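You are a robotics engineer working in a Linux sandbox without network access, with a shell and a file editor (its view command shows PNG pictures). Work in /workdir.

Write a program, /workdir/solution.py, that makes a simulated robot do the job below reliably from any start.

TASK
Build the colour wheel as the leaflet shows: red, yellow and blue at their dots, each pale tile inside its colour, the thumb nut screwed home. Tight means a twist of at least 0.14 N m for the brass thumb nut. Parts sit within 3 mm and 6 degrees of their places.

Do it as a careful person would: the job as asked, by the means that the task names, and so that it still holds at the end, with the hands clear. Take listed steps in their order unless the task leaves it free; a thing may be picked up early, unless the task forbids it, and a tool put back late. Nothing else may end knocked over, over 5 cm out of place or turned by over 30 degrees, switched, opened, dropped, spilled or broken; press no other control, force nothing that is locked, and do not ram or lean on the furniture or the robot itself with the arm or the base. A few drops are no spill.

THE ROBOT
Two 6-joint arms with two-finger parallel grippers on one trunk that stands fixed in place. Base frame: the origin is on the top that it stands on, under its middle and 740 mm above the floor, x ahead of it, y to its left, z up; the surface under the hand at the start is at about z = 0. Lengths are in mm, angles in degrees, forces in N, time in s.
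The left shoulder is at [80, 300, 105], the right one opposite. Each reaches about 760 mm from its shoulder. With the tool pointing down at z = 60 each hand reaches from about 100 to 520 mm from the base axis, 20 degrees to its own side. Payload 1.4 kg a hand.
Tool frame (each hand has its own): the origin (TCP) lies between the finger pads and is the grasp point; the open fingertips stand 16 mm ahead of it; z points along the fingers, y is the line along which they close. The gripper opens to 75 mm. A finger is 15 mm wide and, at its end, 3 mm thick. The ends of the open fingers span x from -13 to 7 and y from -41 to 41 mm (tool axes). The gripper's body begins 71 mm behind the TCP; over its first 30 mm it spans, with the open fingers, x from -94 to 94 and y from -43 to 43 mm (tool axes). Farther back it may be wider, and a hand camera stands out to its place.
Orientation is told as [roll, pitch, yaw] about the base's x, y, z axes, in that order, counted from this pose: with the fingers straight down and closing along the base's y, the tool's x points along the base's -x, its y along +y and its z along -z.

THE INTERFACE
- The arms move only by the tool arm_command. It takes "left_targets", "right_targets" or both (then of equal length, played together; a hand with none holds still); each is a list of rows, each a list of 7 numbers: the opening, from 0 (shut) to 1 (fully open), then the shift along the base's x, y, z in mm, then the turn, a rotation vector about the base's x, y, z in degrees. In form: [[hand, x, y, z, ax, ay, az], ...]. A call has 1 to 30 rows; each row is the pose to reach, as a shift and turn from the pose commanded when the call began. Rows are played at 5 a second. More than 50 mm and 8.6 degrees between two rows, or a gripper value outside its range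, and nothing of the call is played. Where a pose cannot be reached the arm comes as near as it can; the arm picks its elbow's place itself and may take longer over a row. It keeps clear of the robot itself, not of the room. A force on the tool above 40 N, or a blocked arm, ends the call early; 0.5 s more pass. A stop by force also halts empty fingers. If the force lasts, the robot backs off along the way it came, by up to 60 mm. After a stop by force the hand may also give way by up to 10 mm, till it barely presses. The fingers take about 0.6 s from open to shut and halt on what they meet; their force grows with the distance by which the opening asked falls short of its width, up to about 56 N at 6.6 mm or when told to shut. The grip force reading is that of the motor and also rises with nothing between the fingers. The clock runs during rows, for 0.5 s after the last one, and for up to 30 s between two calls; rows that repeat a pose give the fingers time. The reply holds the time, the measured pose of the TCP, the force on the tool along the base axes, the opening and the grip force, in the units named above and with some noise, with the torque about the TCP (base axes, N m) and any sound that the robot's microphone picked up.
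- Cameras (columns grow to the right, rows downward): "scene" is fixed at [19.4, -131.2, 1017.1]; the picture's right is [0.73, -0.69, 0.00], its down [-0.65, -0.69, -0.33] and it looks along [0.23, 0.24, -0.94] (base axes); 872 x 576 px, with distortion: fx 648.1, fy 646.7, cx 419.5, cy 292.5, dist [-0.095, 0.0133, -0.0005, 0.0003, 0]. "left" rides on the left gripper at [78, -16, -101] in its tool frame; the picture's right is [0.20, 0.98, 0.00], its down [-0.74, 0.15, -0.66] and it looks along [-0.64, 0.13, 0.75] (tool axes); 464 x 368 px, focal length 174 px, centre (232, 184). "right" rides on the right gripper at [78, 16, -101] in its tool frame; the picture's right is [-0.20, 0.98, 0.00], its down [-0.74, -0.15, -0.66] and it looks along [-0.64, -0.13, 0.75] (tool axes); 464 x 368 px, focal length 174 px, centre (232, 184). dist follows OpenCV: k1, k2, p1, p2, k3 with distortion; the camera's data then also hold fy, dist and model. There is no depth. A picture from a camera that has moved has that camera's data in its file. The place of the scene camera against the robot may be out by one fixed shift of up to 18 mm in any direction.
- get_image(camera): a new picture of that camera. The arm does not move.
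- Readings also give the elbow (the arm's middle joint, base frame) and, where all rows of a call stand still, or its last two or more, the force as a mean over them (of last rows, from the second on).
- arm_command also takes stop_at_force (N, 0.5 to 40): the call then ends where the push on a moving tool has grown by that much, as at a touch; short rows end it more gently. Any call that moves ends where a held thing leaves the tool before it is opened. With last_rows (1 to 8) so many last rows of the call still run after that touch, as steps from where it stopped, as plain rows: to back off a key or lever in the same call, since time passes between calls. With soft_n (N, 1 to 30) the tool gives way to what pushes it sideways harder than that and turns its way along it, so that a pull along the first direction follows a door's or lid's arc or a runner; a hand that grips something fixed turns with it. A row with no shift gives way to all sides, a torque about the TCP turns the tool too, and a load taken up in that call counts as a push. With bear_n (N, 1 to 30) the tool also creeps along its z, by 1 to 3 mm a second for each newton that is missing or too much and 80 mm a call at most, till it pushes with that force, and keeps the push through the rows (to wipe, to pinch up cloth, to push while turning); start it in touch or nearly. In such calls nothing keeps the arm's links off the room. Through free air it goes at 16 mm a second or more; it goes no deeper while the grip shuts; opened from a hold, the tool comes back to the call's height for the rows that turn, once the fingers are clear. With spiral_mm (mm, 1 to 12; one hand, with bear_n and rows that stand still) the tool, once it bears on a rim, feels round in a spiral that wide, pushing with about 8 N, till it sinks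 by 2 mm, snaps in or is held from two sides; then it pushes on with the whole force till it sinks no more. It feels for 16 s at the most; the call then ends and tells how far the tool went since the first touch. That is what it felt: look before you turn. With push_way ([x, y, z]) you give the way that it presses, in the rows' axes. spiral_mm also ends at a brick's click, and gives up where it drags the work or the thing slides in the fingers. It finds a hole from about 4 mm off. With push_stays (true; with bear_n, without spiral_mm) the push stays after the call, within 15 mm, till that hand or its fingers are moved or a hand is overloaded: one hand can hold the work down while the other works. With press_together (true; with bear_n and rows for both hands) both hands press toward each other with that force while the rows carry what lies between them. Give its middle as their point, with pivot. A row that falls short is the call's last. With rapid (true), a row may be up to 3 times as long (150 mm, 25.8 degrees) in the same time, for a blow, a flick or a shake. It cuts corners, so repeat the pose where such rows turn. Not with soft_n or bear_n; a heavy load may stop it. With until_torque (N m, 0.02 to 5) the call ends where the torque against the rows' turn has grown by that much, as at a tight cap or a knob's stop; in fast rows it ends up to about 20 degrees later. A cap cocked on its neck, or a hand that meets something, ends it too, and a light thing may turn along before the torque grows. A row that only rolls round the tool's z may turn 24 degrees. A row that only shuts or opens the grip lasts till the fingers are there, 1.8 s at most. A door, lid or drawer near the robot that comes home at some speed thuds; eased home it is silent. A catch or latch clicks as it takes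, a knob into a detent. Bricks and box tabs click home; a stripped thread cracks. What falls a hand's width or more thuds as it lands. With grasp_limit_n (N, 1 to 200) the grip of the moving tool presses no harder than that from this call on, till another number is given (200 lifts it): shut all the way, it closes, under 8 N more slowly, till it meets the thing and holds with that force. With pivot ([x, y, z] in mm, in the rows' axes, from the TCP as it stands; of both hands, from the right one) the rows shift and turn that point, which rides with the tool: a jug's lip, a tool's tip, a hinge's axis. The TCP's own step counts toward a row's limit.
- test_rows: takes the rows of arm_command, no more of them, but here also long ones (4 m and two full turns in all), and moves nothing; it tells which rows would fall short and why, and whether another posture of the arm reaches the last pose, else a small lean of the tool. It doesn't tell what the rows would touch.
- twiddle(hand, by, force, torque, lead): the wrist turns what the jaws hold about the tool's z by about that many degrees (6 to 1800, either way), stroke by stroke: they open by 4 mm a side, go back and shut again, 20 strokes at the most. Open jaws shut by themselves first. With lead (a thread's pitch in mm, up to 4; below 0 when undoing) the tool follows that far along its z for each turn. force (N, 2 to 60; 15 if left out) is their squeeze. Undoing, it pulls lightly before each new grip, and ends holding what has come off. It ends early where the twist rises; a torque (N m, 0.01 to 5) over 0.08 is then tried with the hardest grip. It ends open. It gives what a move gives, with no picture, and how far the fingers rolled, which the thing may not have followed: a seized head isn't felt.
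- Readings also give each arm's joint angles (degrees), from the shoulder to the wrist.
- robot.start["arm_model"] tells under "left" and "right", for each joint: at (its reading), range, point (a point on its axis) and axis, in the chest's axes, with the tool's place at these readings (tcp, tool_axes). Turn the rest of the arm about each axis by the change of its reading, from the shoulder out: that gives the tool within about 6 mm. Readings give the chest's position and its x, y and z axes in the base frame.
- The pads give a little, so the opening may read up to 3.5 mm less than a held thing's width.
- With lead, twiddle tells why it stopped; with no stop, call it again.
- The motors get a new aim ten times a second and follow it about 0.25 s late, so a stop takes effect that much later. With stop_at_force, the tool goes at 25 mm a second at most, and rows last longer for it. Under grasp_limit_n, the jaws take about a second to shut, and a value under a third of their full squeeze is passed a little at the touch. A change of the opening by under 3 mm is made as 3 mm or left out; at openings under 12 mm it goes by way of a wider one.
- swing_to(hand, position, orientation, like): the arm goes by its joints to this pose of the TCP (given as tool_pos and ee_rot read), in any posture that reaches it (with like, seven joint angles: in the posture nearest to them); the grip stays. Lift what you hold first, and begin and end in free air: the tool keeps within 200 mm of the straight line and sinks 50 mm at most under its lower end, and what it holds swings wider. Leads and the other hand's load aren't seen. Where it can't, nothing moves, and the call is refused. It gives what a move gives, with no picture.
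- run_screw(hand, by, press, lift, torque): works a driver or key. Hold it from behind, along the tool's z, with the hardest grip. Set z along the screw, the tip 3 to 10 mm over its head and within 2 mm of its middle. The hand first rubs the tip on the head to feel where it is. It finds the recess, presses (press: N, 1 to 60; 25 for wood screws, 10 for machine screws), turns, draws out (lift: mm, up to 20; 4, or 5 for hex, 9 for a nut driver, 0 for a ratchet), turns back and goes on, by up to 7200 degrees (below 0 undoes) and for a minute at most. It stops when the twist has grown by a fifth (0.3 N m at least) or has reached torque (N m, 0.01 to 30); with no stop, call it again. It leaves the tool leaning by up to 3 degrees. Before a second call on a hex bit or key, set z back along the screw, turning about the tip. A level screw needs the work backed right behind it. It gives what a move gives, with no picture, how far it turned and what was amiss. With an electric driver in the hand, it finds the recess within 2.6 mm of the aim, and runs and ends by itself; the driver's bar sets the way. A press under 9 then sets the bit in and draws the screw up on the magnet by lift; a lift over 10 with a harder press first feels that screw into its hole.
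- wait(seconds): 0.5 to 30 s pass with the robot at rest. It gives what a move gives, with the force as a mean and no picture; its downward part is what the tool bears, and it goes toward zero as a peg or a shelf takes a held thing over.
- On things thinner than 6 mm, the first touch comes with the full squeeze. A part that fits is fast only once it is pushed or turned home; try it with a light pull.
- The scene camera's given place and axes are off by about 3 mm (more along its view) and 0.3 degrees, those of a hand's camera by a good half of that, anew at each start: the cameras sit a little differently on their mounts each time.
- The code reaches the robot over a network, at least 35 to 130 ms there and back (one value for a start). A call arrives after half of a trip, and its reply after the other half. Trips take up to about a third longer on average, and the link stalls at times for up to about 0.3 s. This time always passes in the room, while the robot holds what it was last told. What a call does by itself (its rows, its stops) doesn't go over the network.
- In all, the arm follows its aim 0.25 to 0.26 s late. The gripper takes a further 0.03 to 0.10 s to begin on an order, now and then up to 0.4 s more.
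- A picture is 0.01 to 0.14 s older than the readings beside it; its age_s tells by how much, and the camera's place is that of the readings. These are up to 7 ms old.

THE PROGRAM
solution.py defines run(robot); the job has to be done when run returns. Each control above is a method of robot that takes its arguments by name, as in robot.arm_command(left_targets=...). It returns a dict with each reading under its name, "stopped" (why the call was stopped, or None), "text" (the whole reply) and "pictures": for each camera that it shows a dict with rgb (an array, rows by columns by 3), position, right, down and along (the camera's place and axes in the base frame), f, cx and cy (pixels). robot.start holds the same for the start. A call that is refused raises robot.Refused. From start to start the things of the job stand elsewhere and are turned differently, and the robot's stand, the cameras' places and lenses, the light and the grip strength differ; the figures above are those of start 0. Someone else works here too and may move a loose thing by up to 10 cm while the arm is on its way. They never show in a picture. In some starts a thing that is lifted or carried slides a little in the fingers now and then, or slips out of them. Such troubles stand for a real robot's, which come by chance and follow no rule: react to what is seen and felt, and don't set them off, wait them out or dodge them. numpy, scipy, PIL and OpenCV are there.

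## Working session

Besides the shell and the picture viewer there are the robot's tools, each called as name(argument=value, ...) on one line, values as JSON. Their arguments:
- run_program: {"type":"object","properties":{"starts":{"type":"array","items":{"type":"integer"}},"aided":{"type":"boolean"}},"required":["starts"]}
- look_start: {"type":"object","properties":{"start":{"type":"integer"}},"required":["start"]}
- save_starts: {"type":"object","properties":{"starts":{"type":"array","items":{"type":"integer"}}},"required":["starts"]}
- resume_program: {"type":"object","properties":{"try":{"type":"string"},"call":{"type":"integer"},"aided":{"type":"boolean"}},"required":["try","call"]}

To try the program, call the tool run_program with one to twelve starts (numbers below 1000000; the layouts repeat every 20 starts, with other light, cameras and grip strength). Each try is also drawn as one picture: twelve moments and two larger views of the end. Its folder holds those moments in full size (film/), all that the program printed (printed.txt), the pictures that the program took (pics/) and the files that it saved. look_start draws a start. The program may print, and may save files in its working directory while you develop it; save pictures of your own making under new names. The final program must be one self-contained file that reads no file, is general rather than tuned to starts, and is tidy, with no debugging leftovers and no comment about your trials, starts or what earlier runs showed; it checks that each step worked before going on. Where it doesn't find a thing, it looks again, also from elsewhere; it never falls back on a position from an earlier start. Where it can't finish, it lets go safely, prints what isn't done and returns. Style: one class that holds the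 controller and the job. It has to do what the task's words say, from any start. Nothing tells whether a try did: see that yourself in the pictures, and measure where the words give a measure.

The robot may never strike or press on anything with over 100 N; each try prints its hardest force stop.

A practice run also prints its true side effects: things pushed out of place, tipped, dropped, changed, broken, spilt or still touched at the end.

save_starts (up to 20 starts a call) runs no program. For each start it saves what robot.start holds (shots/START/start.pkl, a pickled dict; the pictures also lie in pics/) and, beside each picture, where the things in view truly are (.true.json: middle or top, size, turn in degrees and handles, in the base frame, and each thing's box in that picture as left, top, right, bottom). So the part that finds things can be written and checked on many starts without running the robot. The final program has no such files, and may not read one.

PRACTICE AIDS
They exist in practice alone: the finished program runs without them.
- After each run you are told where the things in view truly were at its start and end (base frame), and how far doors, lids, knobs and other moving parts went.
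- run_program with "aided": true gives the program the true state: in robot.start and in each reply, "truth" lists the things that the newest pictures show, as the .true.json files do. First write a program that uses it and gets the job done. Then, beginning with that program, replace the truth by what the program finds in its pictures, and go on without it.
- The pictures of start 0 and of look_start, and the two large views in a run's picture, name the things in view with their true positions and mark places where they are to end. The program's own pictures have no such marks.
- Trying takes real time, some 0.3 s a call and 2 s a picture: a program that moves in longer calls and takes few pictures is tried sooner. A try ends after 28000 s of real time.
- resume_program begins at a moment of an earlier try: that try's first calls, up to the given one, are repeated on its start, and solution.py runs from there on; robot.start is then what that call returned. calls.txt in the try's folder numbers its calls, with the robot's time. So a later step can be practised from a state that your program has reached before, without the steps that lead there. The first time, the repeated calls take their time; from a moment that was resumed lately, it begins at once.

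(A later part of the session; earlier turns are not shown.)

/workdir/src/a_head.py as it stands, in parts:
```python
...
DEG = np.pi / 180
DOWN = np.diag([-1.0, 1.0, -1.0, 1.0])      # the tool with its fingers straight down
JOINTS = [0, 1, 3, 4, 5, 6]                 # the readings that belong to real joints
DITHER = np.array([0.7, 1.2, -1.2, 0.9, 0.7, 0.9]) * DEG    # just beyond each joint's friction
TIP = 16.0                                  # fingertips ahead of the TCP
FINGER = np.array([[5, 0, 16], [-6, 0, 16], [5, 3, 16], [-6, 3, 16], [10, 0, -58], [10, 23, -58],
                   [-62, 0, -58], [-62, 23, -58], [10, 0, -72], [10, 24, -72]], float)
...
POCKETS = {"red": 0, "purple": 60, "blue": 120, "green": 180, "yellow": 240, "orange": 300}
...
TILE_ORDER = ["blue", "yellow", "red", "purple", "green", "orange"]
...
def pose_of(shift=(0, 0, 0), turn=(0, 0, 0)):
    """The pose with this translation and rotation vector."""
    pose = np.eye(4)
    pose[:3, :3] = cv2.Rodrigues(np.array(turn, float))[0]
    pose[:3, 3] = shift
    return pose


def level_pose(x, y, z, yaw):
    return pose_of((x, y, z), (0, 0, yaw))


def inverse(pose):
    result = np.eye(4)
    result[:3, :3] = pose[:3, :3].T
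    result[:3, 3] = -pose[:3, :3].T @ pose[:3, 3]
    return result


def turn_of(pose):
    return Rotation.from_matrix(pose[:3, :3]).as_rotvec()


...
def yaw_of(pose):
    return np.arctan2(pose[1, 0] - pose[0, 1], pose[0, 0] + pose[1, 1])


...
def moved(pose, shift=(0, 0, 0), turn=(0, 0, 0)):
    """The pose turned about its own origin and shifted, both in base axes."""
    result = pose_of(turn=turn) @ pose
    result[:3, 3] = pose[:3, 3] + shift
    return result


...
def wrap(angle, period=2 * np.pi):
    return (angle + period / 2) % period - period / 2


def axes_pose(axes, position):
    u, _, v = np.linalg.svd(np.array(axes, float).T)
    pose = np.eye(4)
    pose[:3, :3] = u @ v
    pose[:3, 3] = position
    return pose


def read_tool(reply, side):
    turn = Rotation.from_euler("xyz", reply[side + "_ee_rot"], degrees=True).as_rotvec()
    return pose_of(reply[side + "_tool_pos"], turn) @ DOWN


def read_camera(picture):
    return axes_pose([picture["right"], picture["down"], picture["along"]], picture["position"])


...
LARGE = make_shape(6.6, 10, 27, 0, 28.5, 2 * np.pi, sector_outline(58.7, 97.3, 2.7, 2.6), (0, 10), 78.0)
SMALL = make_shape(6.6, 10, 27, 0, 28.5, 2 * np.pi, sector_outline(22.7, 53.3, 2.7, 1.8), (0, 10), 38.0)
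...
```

View /workdir/start0/pics/000_scene.png

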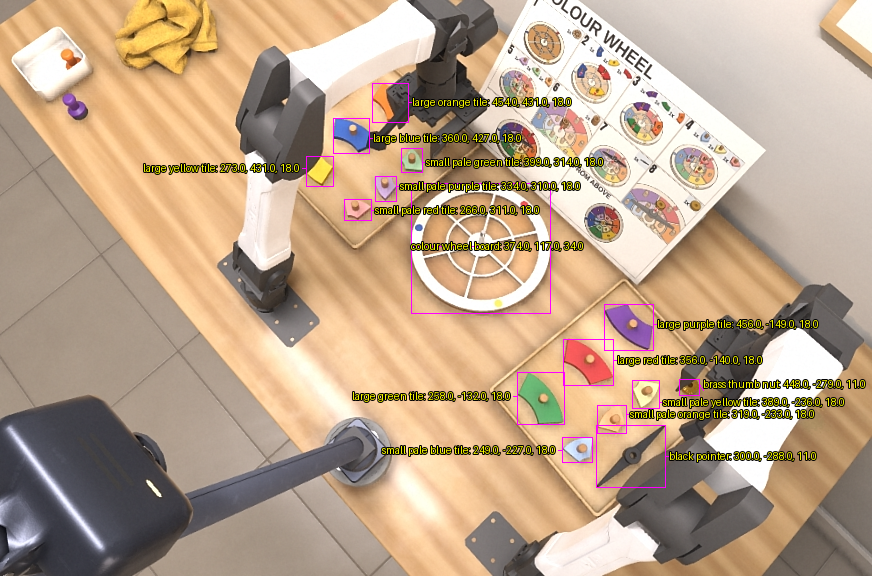

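```bash
cd /workdir && cat solution.py && cat runs/005_start2/printed.txt | head -60; cat shots/0/pics/000_scene.true.json | head -c 2500; ls shots/0 shots/0/pics
```

```text
import numpy as np, pickle, time
from scipy.spatial.transform import Rotation as Rot
R0=np.diag([-1.,1,-1])
class X:
    def __init__(s,robot):
        s.r=robot; s.last=robot.start; s.log=[('start',{},robot.start)]; s.g={'left':1.,'right':1.}
    def call(s,name,**k):
        t=time.time()
        rep=getattr(s.r,name)(**k)
        s.log.append((name,k,rep))
        if 'left_tool_pos' in rep: s.last=rep
        return rep
    def pose(s,h):
        return np.array(s.last[h+'_tool_pos']), Rot.from_euler('xyz',s.last[h+'_ee_rot'],degrees=True)
    def rel(s,h,d=(0,0,0),rv=(0,0,0),g=None,step=30,astep=8,hold=0,**k):
        d=np.array(d,float); rv=np.array(rv,float)
        if g is not None: s.g[h]=g
        n=int(max(1,np.ceil(np.linalg.norm(d)/step),np.ceil(np.linalg.norm(rv)/astep)))
        rows=[[s.g[h],*map(float,d*(i+1)/n),*map(float,rv*(i+1)/n)] for i in range(n)]
        rows+=[rows[-1]]*hold
        return s.call('arm_command',**{h+'_targets':rows},**k)
    def go(s,h,p,rpy=(0,0,0),n=1,**k):
        for i in range(n):
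            p0,r0=s.pose(h)
            rep=s.rel(h,np.array(p)-p0,(Rot.from_euler('xyz',rpy,degrees=True)*r0.inv()).as_rotvec(degrees=True),**k)
        return rep
    def show(s,h,tag=''):
        l=s.last
        print(tag,l['time_s'],l[h+'_tool_pos'],l[h+'_ee_rot'],'F',l[h+'_force'],l[h+'_ft_torque'],'w',l[h+'_width'],l[h+'_gripper_force'],l[h+'_joint angles'],l['stopped'])
    def pic(s,c): return s.call('get_image',camera=c)
    def save(s): pickle.dump(s.log,open('log.pkl','wb'))
J=[0,1,3,4,5,6]
class Kin:
    def __init__(s,start,h):
        m=start['arm_model'][h]; s.h=h
        s.at=np.radians(np.array(m['at'])[J]); s.ax=np.array(m['axis'])[J]; s.ax/=np.linalg.norm(s.ax,axis=1)[:,None]
        s.pt=np.array(m['point'])[J]+start['chest position']
        s.T0=np.eye(4); A=np.array(m['tool_axes']).T; u,_,v=np.linalg.svd(A); s.T0[:3,:3]=u@v; s.T0[:3,3]=np.array(m['tcp'])+start['chest position']
    def fk(s,q,jac=False):
        T=np.eye(4); ax=[];pt=[]
        for a,p,d in zip(s.ax,s.pt,q-s.at):
            ax.append(T[:3,:3]@a); pt.append(T[:3,:3]@p+T[:3,3])
            M=np.eye(4); M[:3,:3]=cv2.Rodrigues(a*d)[0]; M[:3,3]=p-M[:3,:3]@p; T=T@M
        T=T@s.T0
        if jac:
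            ax=np.array(ax); return T,np.vstack([np.cross(ax,T[:3,3]-np.array(pt)).T,ax.T])
        return T
    def ik(s,T,q):
        q=q.copy()
        for i in range(30):
            C,Jm=s.fk(q,True); e=np.r_[T[:3,3]-C[:3,3],cv2.Rodrigues(T[:3,:3]@C[:3,:3].T)[0].ravel()]
            q+=np.linalg.solve(Jm,e)
            if abs(e).max()<1e-6: break
        return q
    def q(s,r): return s.ik(toolT(r,s.h),np.radians(np.array(r[s.h+'_joint angles'])[J]))
def toolT(r,h):
    T=np.eye(4); T[:3,:3]=Rot.from_euler('xyz',r[h+'_ee_rot'],degrees=True).as_matrix()@R0; T[:3,3]=r[h+'_tool_pos']; return T

import cv2
def run(robot):
    x=X(robot); rng=np.random.default_rng(0); out=[]
    h='left'; K=Kin(robot.start,h); C=[toolT(robot.start,h)]
    def play(qs,tag):
        rows=[]
        for q in qs:
            T=K.fk(q); rows.append([1.,*map(float,T[:3,3]-C[0][:3,3]),*map(float,Rot.from_matrix(T[:3,:3]@C[0][:3,:3].T).as_rotvec(degrees=True))])
        C[0]=T; r=robot.arm_command(left_targets=rows); out.append((tag,np.degrees(qs[-1]),np.degrees(K.q(r)),r[h+'_joint angles'],r[h+'_tool_pos'],r[h+'_ee_rot'],T[:3,3],r[h+'_force'],r['time_s'])); return r
    q=K.q(robot.start); T=np.eye(4); T[:3,:3]=R0; T[:3,3]=[400,300,85]; q0=K.ik(T,q); R=np.radians
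    play([q+(q0-q)*i/4 for i in range(1,5)],'go')
    D=R([1.2,-2.2,-2.2,1.6,1.2,1.6])
    for n in (1,2,4,8):
        for i in range(10):
            t=q0+R(rng.uniform(-.4,.4,6))
            play([t+D,t+D]+[t+D*(1-(j+1)/n) for j in range(n)],'A%d'%n)
            if i<3: play([t,t,t],'rest%d'%n)
    A=R([.7,1.2,1.2,.9,.7,.9])
    for per,m in ((1,12),(1,24),(2,12)):
        for i in range(10):
            t=q0+R(rng.uniform(-.6,.6,6))
            play([t+A*(1-j/m)*(-1)**j*np.array([1,1,-1,1,1,1]) for j in range(m) for _ in range(per)]+[t],'D%d_%d'%(per,m))
    for j in range(6):
        t=q0.copy()
        play([t+D,t+D,t+D/2,t],'reset')
        for s in (-np.sign(D[j]),np.sign(D[j])):
            for i in range(14):
                t=t.copy(); t[j]+=s*R(.15); play([t],'S%d'%j)
    pickle.dump(out,open('fr.pkl','wb'))
{"time_s": 0.0, "things": [{"name": "colour wheel board", "centre": [374.0, 117.0, 34.0], "size": [232.0, 232.0, 69.0], "yaw": -89.0, "tilt": 0, "foot_top_z": [0.0, 69.0], "box": [411, 183, 550, 313]}, {"name": "large red tile", "centre": [356.0, -140.0, 18.0], "size": [93.0, 46.0, 27.0], "yaw": -86.0, "tilt": 0, "foot_top_z": [4.0, 31.0], "box": [563, 339, 613, 385]}, {"name": "large orange tile", "centre": [454.0, 431.0, 18.0], "size": [93.0, 46.0, 27.0], "yaw": -102.0, "tilt": 0, "foot_top_z": [4.0, 31.0], "box": [372, 83, 408, 122]}, {"name": "large yellow tile", "centre": [273.0, 431.0, 18.0], "size": [93.0, 46.0, 27.0], "yaw": 80.0, "tilt": 0, "foot_top_z": [4.0, 31.0], "box": [306, 156, 333, 186]}, {"name": "large green tile", "centre": [258.0, -132.0, 18.0], "size": [93.0, 46.0, 27.0], "yaw": -100.0, "tilt": 0, "foot_top_z": [4.0, 31.0], "box": [517, 372, 564, 424]}, {"name": "large blue tile", "centre": [360.0, 427.0, 18.0], "size": [93.0, 46.0, 27.0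], "yaw": -76.0, "tilt": 0, "foot_top_z": [4.0, 31.0], "box": [333, 118, 369, 153]}, {"name": "large purple tile", "centre": [456.0, -149.0, 18.0], "size": [93.0, 46.0, 27.0], "yaw": 92.0, "tilt": 0, "foot_top_z": [4.0, 31.0], "box": [604, 304, 653, 350]}, {"name": "small pale red tile", "centre": [266.0, 311.0, 18.0], "size": [49.0, 33.0, 27.0], "yaw": -60.0, "tilt": 0, "foot_top_z": [4.0, 31.0], "box": [344, 199, 371, 220]}, {"name": "small pale orange tile", "centre": [319.0, -233.0, 18.0], "size": [49.0, 33.0, 27.0], "yaw": 1.0, "tilt": 0, "foot_top_z": [4.0, 31.0], "box": [597, 405, 626, 433]}, {"name": "small pale yellow tile", "centre": [389.0, -236.0, 18.0], "size": [49.0, 33.0, 27.0], "yaw": -174.0, "tilt": 0, "foot_top_z": [4.0, 31.0], "box": [632, 380, 659, 408]}, {"name": "small pale green tile", "centre": [399.0, 314.0, 18.0], "size": [49.0, 33.0, 27.0], "yaw": -110.0, "tilt": 0, "foot_top_z": [4.0, 31.0], "box": [401, 148, 422, 172]}, {"name": "small pale blue tile", "centre": [249.0, -227.0, 18.0], "size": [49.0, 33.0, 27.0], "yaw": -24.0, "tilt": 0, "foot_top_z": [4.0, 31.0], "box": [562, 437, 592, 462]}, {"name": "small pale purple tile", "centre": [334.0, 310.0, 18.0], "size": [49.0, 33.0, 27.0], "yaw": 70.0, "tilt": 0, "foot_top_z": [4.0, 31.0], "box": [375, 176, 396, 201]}, {"name": "wooden spacer", "centre": [468.0, 310.0, 16.0], "size": [24.0, 24.0, 24.0], "yaw": -90.0, "tilt": 0, "foot_top_z": [4.0, 28.0]}, {"name": "black pointer", "centre": [300.0, -288.0, 11.0], "size": [26.0,shots/0:
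pics
start.pkl

shots/0/pics:
000_left.json
000_left.png
000_left.true.json
000_right.json
000_right.png
000_right.true.json
000_scene.json
000_scene.png
000_scene.true.json
```

View /workdir/tmp/a.png

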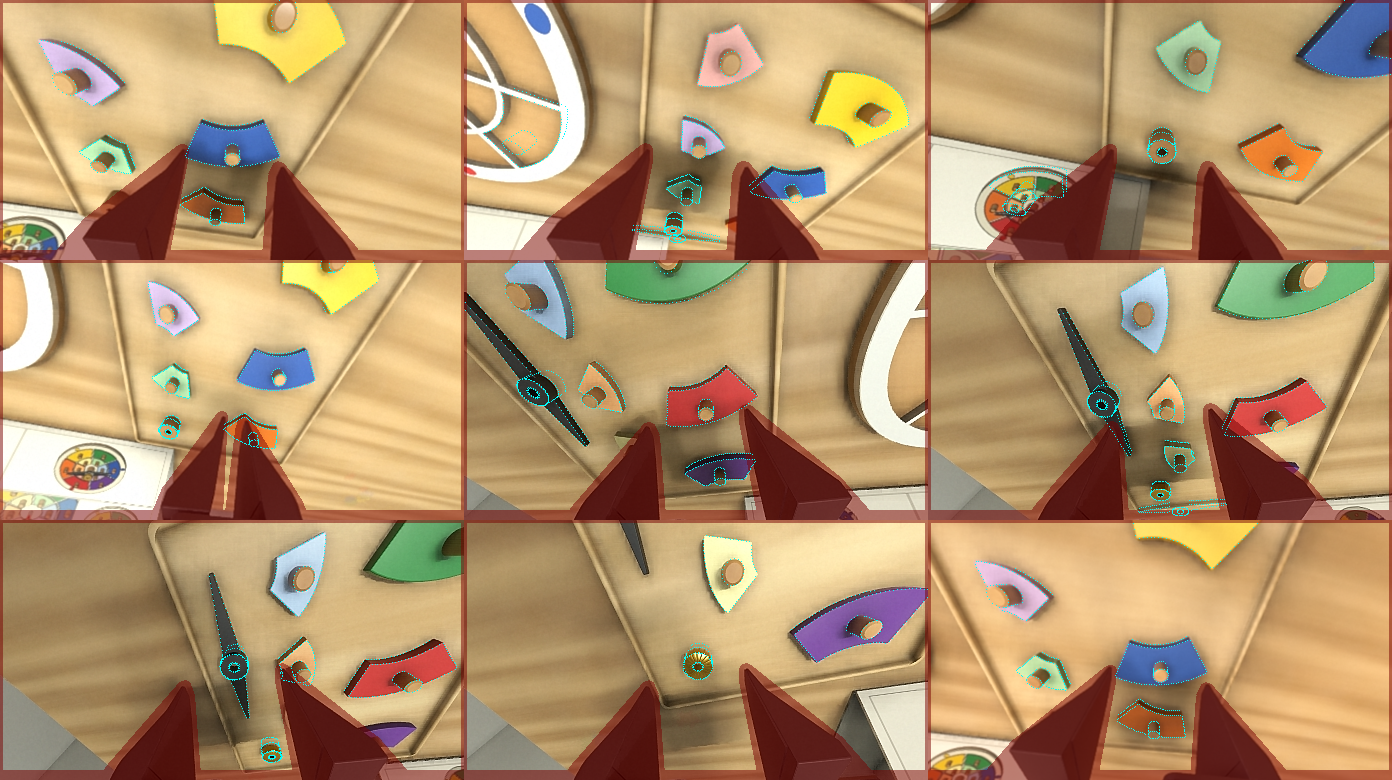

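```bash
cd /workdir && df -h . | tail -1 && python3 - <<'E'
import pickle,json,glob,numpy as np
for s in range(20):
    st=pickle.load(open(f'shots/{s}/start.pkl','rb'))
    th={}
    for f in glob.glob(f'shots/{s}/pics/*.true.json'):
        for t in json.load(open(f))['things']: th[t['name']]=t
    P=np.array([t['centre'] for n,t in th.items() if 'tile' in n or n in('wooden spacer','black pointer','brass thumb nut')])
    b=th['colour wheel board']
    L=P[P[:,1]>b['centre'][1]]; R=P[P[:,1]<b['centre'][1]]
    o=[(n[:8],t['centre'][:2],t['yaw']) for n,t in th.items() if 'leaf' in n or 'tray' in n]
    print(s,b['centre'][:2],b['yaw'],len(P),'L',L[:,:2].min(0),L[:,:2].max(0),'R',R[:,:2].min(0),R[:,:2].max(0),o,st['chest position'],np.abs(np.array(st['chest axes'])-np.eye(3)).max())
print(st['arm_model']['left']); p=dict(st['pictures']['left']); p.pop('rgb'); print(p)
E
```

```text
/dev/vda        252G  1.7G   80G   3% /
0 [374.0, 117.0] -89.0 15 L [266. 310.] [468. 431.] R [ 249. -288.] [ 456. -132.] [] [0.2, -0.0, 105.0] 0.0
1 [339.0, -5.0] -91.0 15 L [238. 192.] [442. 343.] R [ 235. -380.] [ 447. -216.] [] [0.1, 0.1, 105.0] 0.0
2 [253.0, 106.0] -94.0 15 L [194. 305.] [396. 427.] R [ 195. -299.] [ 410. -132.] [] [0.2, 0.1, 105.0] 0.0
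3 [335.0, -5.0] -88.0 15 L [254. 205.] [456. 330.] R [ 231. -375.] [ 439. -215.] [] [0.0, -0.1, 105.0] 0.0
4 [349.0, 107.0] -97.0 15 L [266. 310.] [468. 431.] R [ 247. -292.] [ 451. -138.] [] [0.2, -0.0, 104.9] 0.0
5 [270.0, 17.0] -91.0 15 L [216. 210.] [418. 331.] R [ 189. -376.] [ 392. -222.] [] [0.1, -0.0, 105.0] 0.0
6 [268.0, 48.0] -97.0 15 L [216. 260.] [418. 381.] R [ 195. -340.] [ 399. -186.] [] [-0.1, -0.1, 105.1] 0.0
7 [331.0, -102.0] -97.0 15 L [254. 105.] [455. 234.] R [ 250. -482.] [ 454. -328.] [] [0.1, -0.1, 105.0] 0.0
8 [323.0, 88.0] -90.0 15 L [251. 280.] [452. 412.] R [ 265. -272.] [ 467. -120.] [] [-0.1, -0.1, 104.9] 0.0
9 [358.0, -6.0] -88.0 15 L [248. 198.] [450. 322.] R [ 235. -370.] [ 443. -213.] [] [-0.0, 0.0, 105.0] 0.0
10 [313.0, 4.0] -86.0 15 L [266. 210.] [468. 331.] R [ 245. -390.] [ 452. -233.] [] [-0.1, -0.1, 105.0] 0.0
11 [351.0, -52.0] -85.0 15 L [255. 150.] [457. 274.] R [ 249. -435.] [ 452. -282.] [] [0.1, -0.1, 105.0] 0.0
12 [362.0, 59.0] -84.0 15 L [260. 257.] [462. 387.] R [ 263. -313.] [ 465. -160.] [] [-0.1, -0.0, 105.1] 0.0
13 [343.0, -2.0] -92.0 15 L [255. 204.] [457. 335.] R [ 252. -395.] [ 454. -242.] [] [-0.3, -0.1, 104.9] 0.0
14 [294.0, -2.0] -83.0 15 L [216. 210.] [418. 331.] R [ 196. -375.] [ 398. -224.] [('tile tra', [315.0, 280.0], -90.0)] [-0.0, -0.1, 104.8] 0.0
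15 [374.0, 45.0] 179.0 15 L [239. 249.] [441. 371.] R [ 251. -338.] [ 459. -179.] [] [0.1, 0.1, 105.2] 0.0
16 [298.0, 50.0] -176.0 15 L [245. 264.] [447. 390.] R [ 239. -327.] [ 443. -173.] [] [0.0, 0.0, 105.2] 0.0
17 [250.0, 53.0] -89.0 15 L [198. 243.] [399. 366.] R [ 196. -323.] [ 393. -166.] [('tile tra', [295.0, 314.0], -89.0), ('tile and', [288.0, -235.0], -95.0)] [0.1, -0.0, 105.1] 0.0
18 [309.0, 3.0] 87.0 15 L [241. 203.] [443. 326.] R [ 247. -400.] [ 460. -236.] [] [0.0, -0.0, 105.0] 0.0
19 [305.0, 2.0] -82.0 15 L [258. 207.] [450. 332.] R [ 265. -372.] [ 467. -220.] [('tile tra', [349.0, 279.0], -91.0)] [0.1, -0.3, 105.0] 0.0
{'at': [0.48, 25.28, 0.0, 76.42, 79.44, 89.52, 0.64], 'range': [[-148.0, 173.0], [-88.0, 118.0], [0.0, 0.0], [2.0, 175.0], [-88.0, 88.0], [2.0, 178.0], [-118.0, 118.0]], 'point': [[60.0, 300.0, -40.9], [80.0, 299.8, 0.0], [80.0, 299.8, 0.0], [192.7, 298.9, 238.8], [444.8, 296.8, 247.8], [482.8, 296.5, 173.1], [442.6, 296.5, 138.6]], 'axis': [[0.0, 0.0, -1.0], [0.0084, 1.0, 0.0], [0.0, 0.0, 0.0], [0.0084, 1.0, 0.0], [0.0084, 1.0, 0.0], [0.9998, -0.0084, -0.0199], [0.0199, 0.0082, 0.9998]], 'slides': [False, False, False, False, False, False, False], 'tcp': [396.0, 295.3, 8.5], 'tool_axes': [[-0.9998, -0.0028, 0.02], [-0.003, 1.0, -0.0081], [-0.0199, -0.0082, -0.9998]]}
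{'position': array([320.7, 279.7, 215.9]), 'right': array([-0.2065,  0.9785, -0.0024]), 'down': array([0.7501, 0.1599, 0.6418]), 'along': array([ 0.6283,  0.1308, -0.767 ]), 'f': 173.7, 'cx': 232.0, 'cy': 184.0, 'age_s': 0.032}
```

```bash
cd /workdir && cat > src/b_arm.py <<'E'


# -------------------------------------------------------------------------------------------- an arm

def describe_arm(start, side):
    """An arm's geometry, and room for what is learnt about it."""
    model, chest = start["arm_model"][side], np.array(start["chest position"])
    axes, tool = np.array(model["axis"], float)[JOINTS], read_tool(start, side)
    arm = SimpleNamespace(side=side, sign=1 if side == "left" else -1,
                          at=np.radians(model["at"])[JOINTS], limits=np.radians(model["range"])[JOINTS],
                          axes=axes / np.linalg.norm(axes, axis=1, keepdims=True),
                          points=np.array(model["point"])[JOINTS] + chest,
                          home=axes_pose(model["tool_axes"], model["tcp"] + chest),
                          mount=inverse(tool) @ read_camera(start["pictures"][side]),
                          errors=np.zeros(13), aim=tool, opening=OPEN, board=None, parked=False)
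    arm.joints = solve(arm, tool, arm.at)
    return arm


def forward(arm, joints):
    """The tool's pose as the arm reads it, and its Jacobian."""
    pose, axes, points = np.eye(4), [], []
    for axis, point, angle in zip(arm.axes, arm.points, joints - arm.at):
        axes.append(pose[:3, :3] @ axis)
        points.append(pose[:3, :3] @ point + pose[:3, 3])
        link = pose_of(turn=axis * angle)
        link[:3, 3] = point - link[:3, :3] @ point
        pose = pose @ link
    pose = pose @ arm.home
    return pose, np.vstack([np.cross(axes, pose[:3, 3] - points).T, np.transpose(axes)])


def solve(arm, pose, joints):
    """Joint readings for a pose as the arm reads it, or None."""
    for _ in range(25):
        now, jacobian = forward(arm, joints)
        miss = np.r_[pose[:3, 3] - now[:3, 3], turn_of(pose @ inverse(now))]
        if abs(miss).max() < 1e-3:
            return joints
        step = np.linalg.lstsq(jacobian, miss, rcond=None)[0]
        joints = joints + step * min(1, 0.5 / abs(step).max())
    return None


def true_tool(arm, joints, errors=None):
    """Where the tool really is. The errors are six joint offsets, six of the camera's mount and a height."""
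    errors = arm.errors if errors is None else errors
    return moved(forward(arm, joints + errors[:6])[0], (0, 0, errors[12]))


def true_mount(arm, errors=None):
    errors = arm.errors if errors is None else errors
    return arm.mount @ pose_of(errors[6:9], errors[9:12])


def bearing(arm, pose):
    """Direction from the arm's base to a pose."""
    return np.arctan2(pose[1, 3] - arm.points[0, 1], pose[0, 3] - arm.points[0, 0])


def joints_for(arm, tool):
    """Joint readings that truly bring the tool to this pose, whatever the joints' limits, or None."""
    heading = bearing(arm, tool @ pose_of((-44, 0, -120)))
    roll = wrap(yaw_of(tool @ DOWN) - heading)
    seed = np.r_[heading / arm.axes[0, 2], np.radians([25, 85, 60, 90]), roll / arm.axes[5, 2]]
    joints = solve(arm, moved(tool, (0, 0, -arm.errors[12])), seed)
    return None if joints is None else joints - arm.errors[:6]


def leeway(arm, joints):
    """How far the joints are from their limits."""
    if joints is None:
        return -np.inf
    return min((joints - arm.limits[:, 0]).min(), (arm.limits[:, 1] - joints).min())


def joints_leaning(arm, tool):
    """Joint readings for the pose, with the fingers leaning outward as far as the wrist's limit demands."""
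    heading = bearing(arm, tool)
    for lean in np.arange(0, 45, 2) * DEG:
        joints = joints_for(arm, moved(tool, turn=lean * np.array([np.sin(heading), -np.cos(heading), 0])))
        if leeway(arm, joints) > 2 * DEG:
            return joints
    return None


def grasp_of(shape, yaw, lean):
    """The tool's pose in a part's frame."""
    return level_pose(0, 0, shape.grip_z, yaw) @ DOWN @ pose_of(turn=(0, -lean, 0))
E
python3 - <<'E'
import re
s=open('/workdir/src/a_head.py').read()
s=s.replace('''def turn_of(pose):
    return Rotation.from_matrix(pose[:3, :3]).as_rotvec()''','''def turn_of(pose):
    return Rotation.from_matrix(pose[:3, :3]).as_rotvec()''')
s=s.replace('TIP = 16.0                                  # fingertips ahead of the TCP\n','OPEN = 75.0                                 # the widest opening\n')
open('/workdir/src/a_head.py','w').write(s)
E
cat > tp.py <<'E'
import pickle,json,glob,time
exec(open('src/a_head.py').read()+open('src/b_arm.py').read())
np.set_printoptions(precision=1,suppress=True,linewidth=190)
def layout(s):
    st=pickle.load(open(f'shots/{s}/start.pkl','rb')); th={}
    for f in glob.glob(f'shots/{s}/pics/*.true.json'):
        for t in json.load(open(f))['things']: th[t['name']]=t
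    return st,th
if __name__=='__main__':
  for s in (0,2,4,7,8,9,11,12,15,16,18):
    st,th=layout(s); arms=[describe_arm(st,h) for h in ('left','right')]
    b=th['colour wheel board']; B=level_pose(*b['centre'][:2],22,(b['yaw']+90)*DEG); out=[]; t0=time.time()
    for size,shape in (('large',LARGE),('small pale',SMALL)):
        for c in TILE_ORDER:
            t=th[f'{size} {c} tile']; P=level_pose(*t['centre'][:2],4,(t['yaw']+90)*DEG)
            S=B@level_pose(0,0,0,POCKETS[c]*DEG)@level_pose(shape.seat_radius,0,-10,0); res='--'
            arm=arms[P[1,3]<B[1,3]]
            for lean in (0,10,20,30):
                n=0
                for yaw in np.arange(-180,180,15):
                    if shape is SMALL and abs(yaw)>125: continue
                    G=grasp_of(shape,yaw*DEG,lean*DEG)
                    if leeway(arm,joints_for(arm,moved(S@G,(0,0,16))))>5*DEG and leeway(arm,joints_for(arm,moved(P@G,(0,0,16))))>5*DEG: n+=1
                if n: res='%d(%d)'%(lean,n); break
            out.append('%7s'%res)
    print('%2d'%s,*out,'%.0fs'%(time.time()-t0))
E
python3 tp.py
```

```text
Traceback (most recent call last):
  File "/workdir/tp.py", line 17, in <module>
    arm=arms[P[1,3]<B[1,3]]
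        ~~~~^^^^^^^^^^^^^^^
TypeError: list indices must be integers or slices, not numpy.bool
```

```bash
cd /workdir && sed -i 's/arm=arms\[P\[1,3\]<B\[1,3\]\]/arm=arms[int(P[1,3]<B[1,3])]/' tp.py && python3 tp.py
```

```text
 0    0(8)    0(8)   30(4)      --    0(2)   0(15)   20(3)    0(1)   0(15)    0(6)    0(7)      -- 3s
 2   0(10)    0(8)    0(1)      --    0(9)   0(14)    0(2)    0(4)   0(14)    0(6)    0(8)    0(3) 1s
 4   0(13)    0(8)   30(8)      --    0(6)   0(15)   20(7)    0(3)   0(15)    0(6)    0(8)    0(2) 3s
 7    0(8)   20(4)   0(13)    0(7)    0(9)   30(6)   0(10)    0(6)   20(9)   10(3)    0(4)    0(2) 2s
 8    0(8)    0(8)   20(8)      --    0(8)   0(15)    0(1)    0(5)   0(14)    0(6)    0(7)    0(3) 2s
 9    0(7)    0(5)    0(2)   20(2)    0(8)   20(9)   0(12)    0(6)    0(6)    0(5)    0(8)    0(3) 1s
11    0(8)    0(1)    0(6)    0(7)    0(9)   20(4)   0(11)    0(6)    0(1)    0(1)    0(7)    0(2) 1s
12    0(8)    0(9)   20(3)      --    0(8)    0(6)    0(2)    0(6)   0(14)    0(5)    0(8)    0(4) 1s
15    0(9)   0(14)    0(8)    0(1)   20(5)   0(11)   20(6)    0(3)   0(10)    0(8)    0(8)    0(6) 1s
16   0(11)   0(12)   0(11)    0(6)    0(1)   0(12)    0(3)    0(4)   0(11)    0(8)    0(7)    0(6) 1s
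18    0(5)   0(12)    0(9)   0(16)    0(9)    0(7)    0(3)   0(11)    0(5)    0(5)   0(13)    0(9) 1s
```

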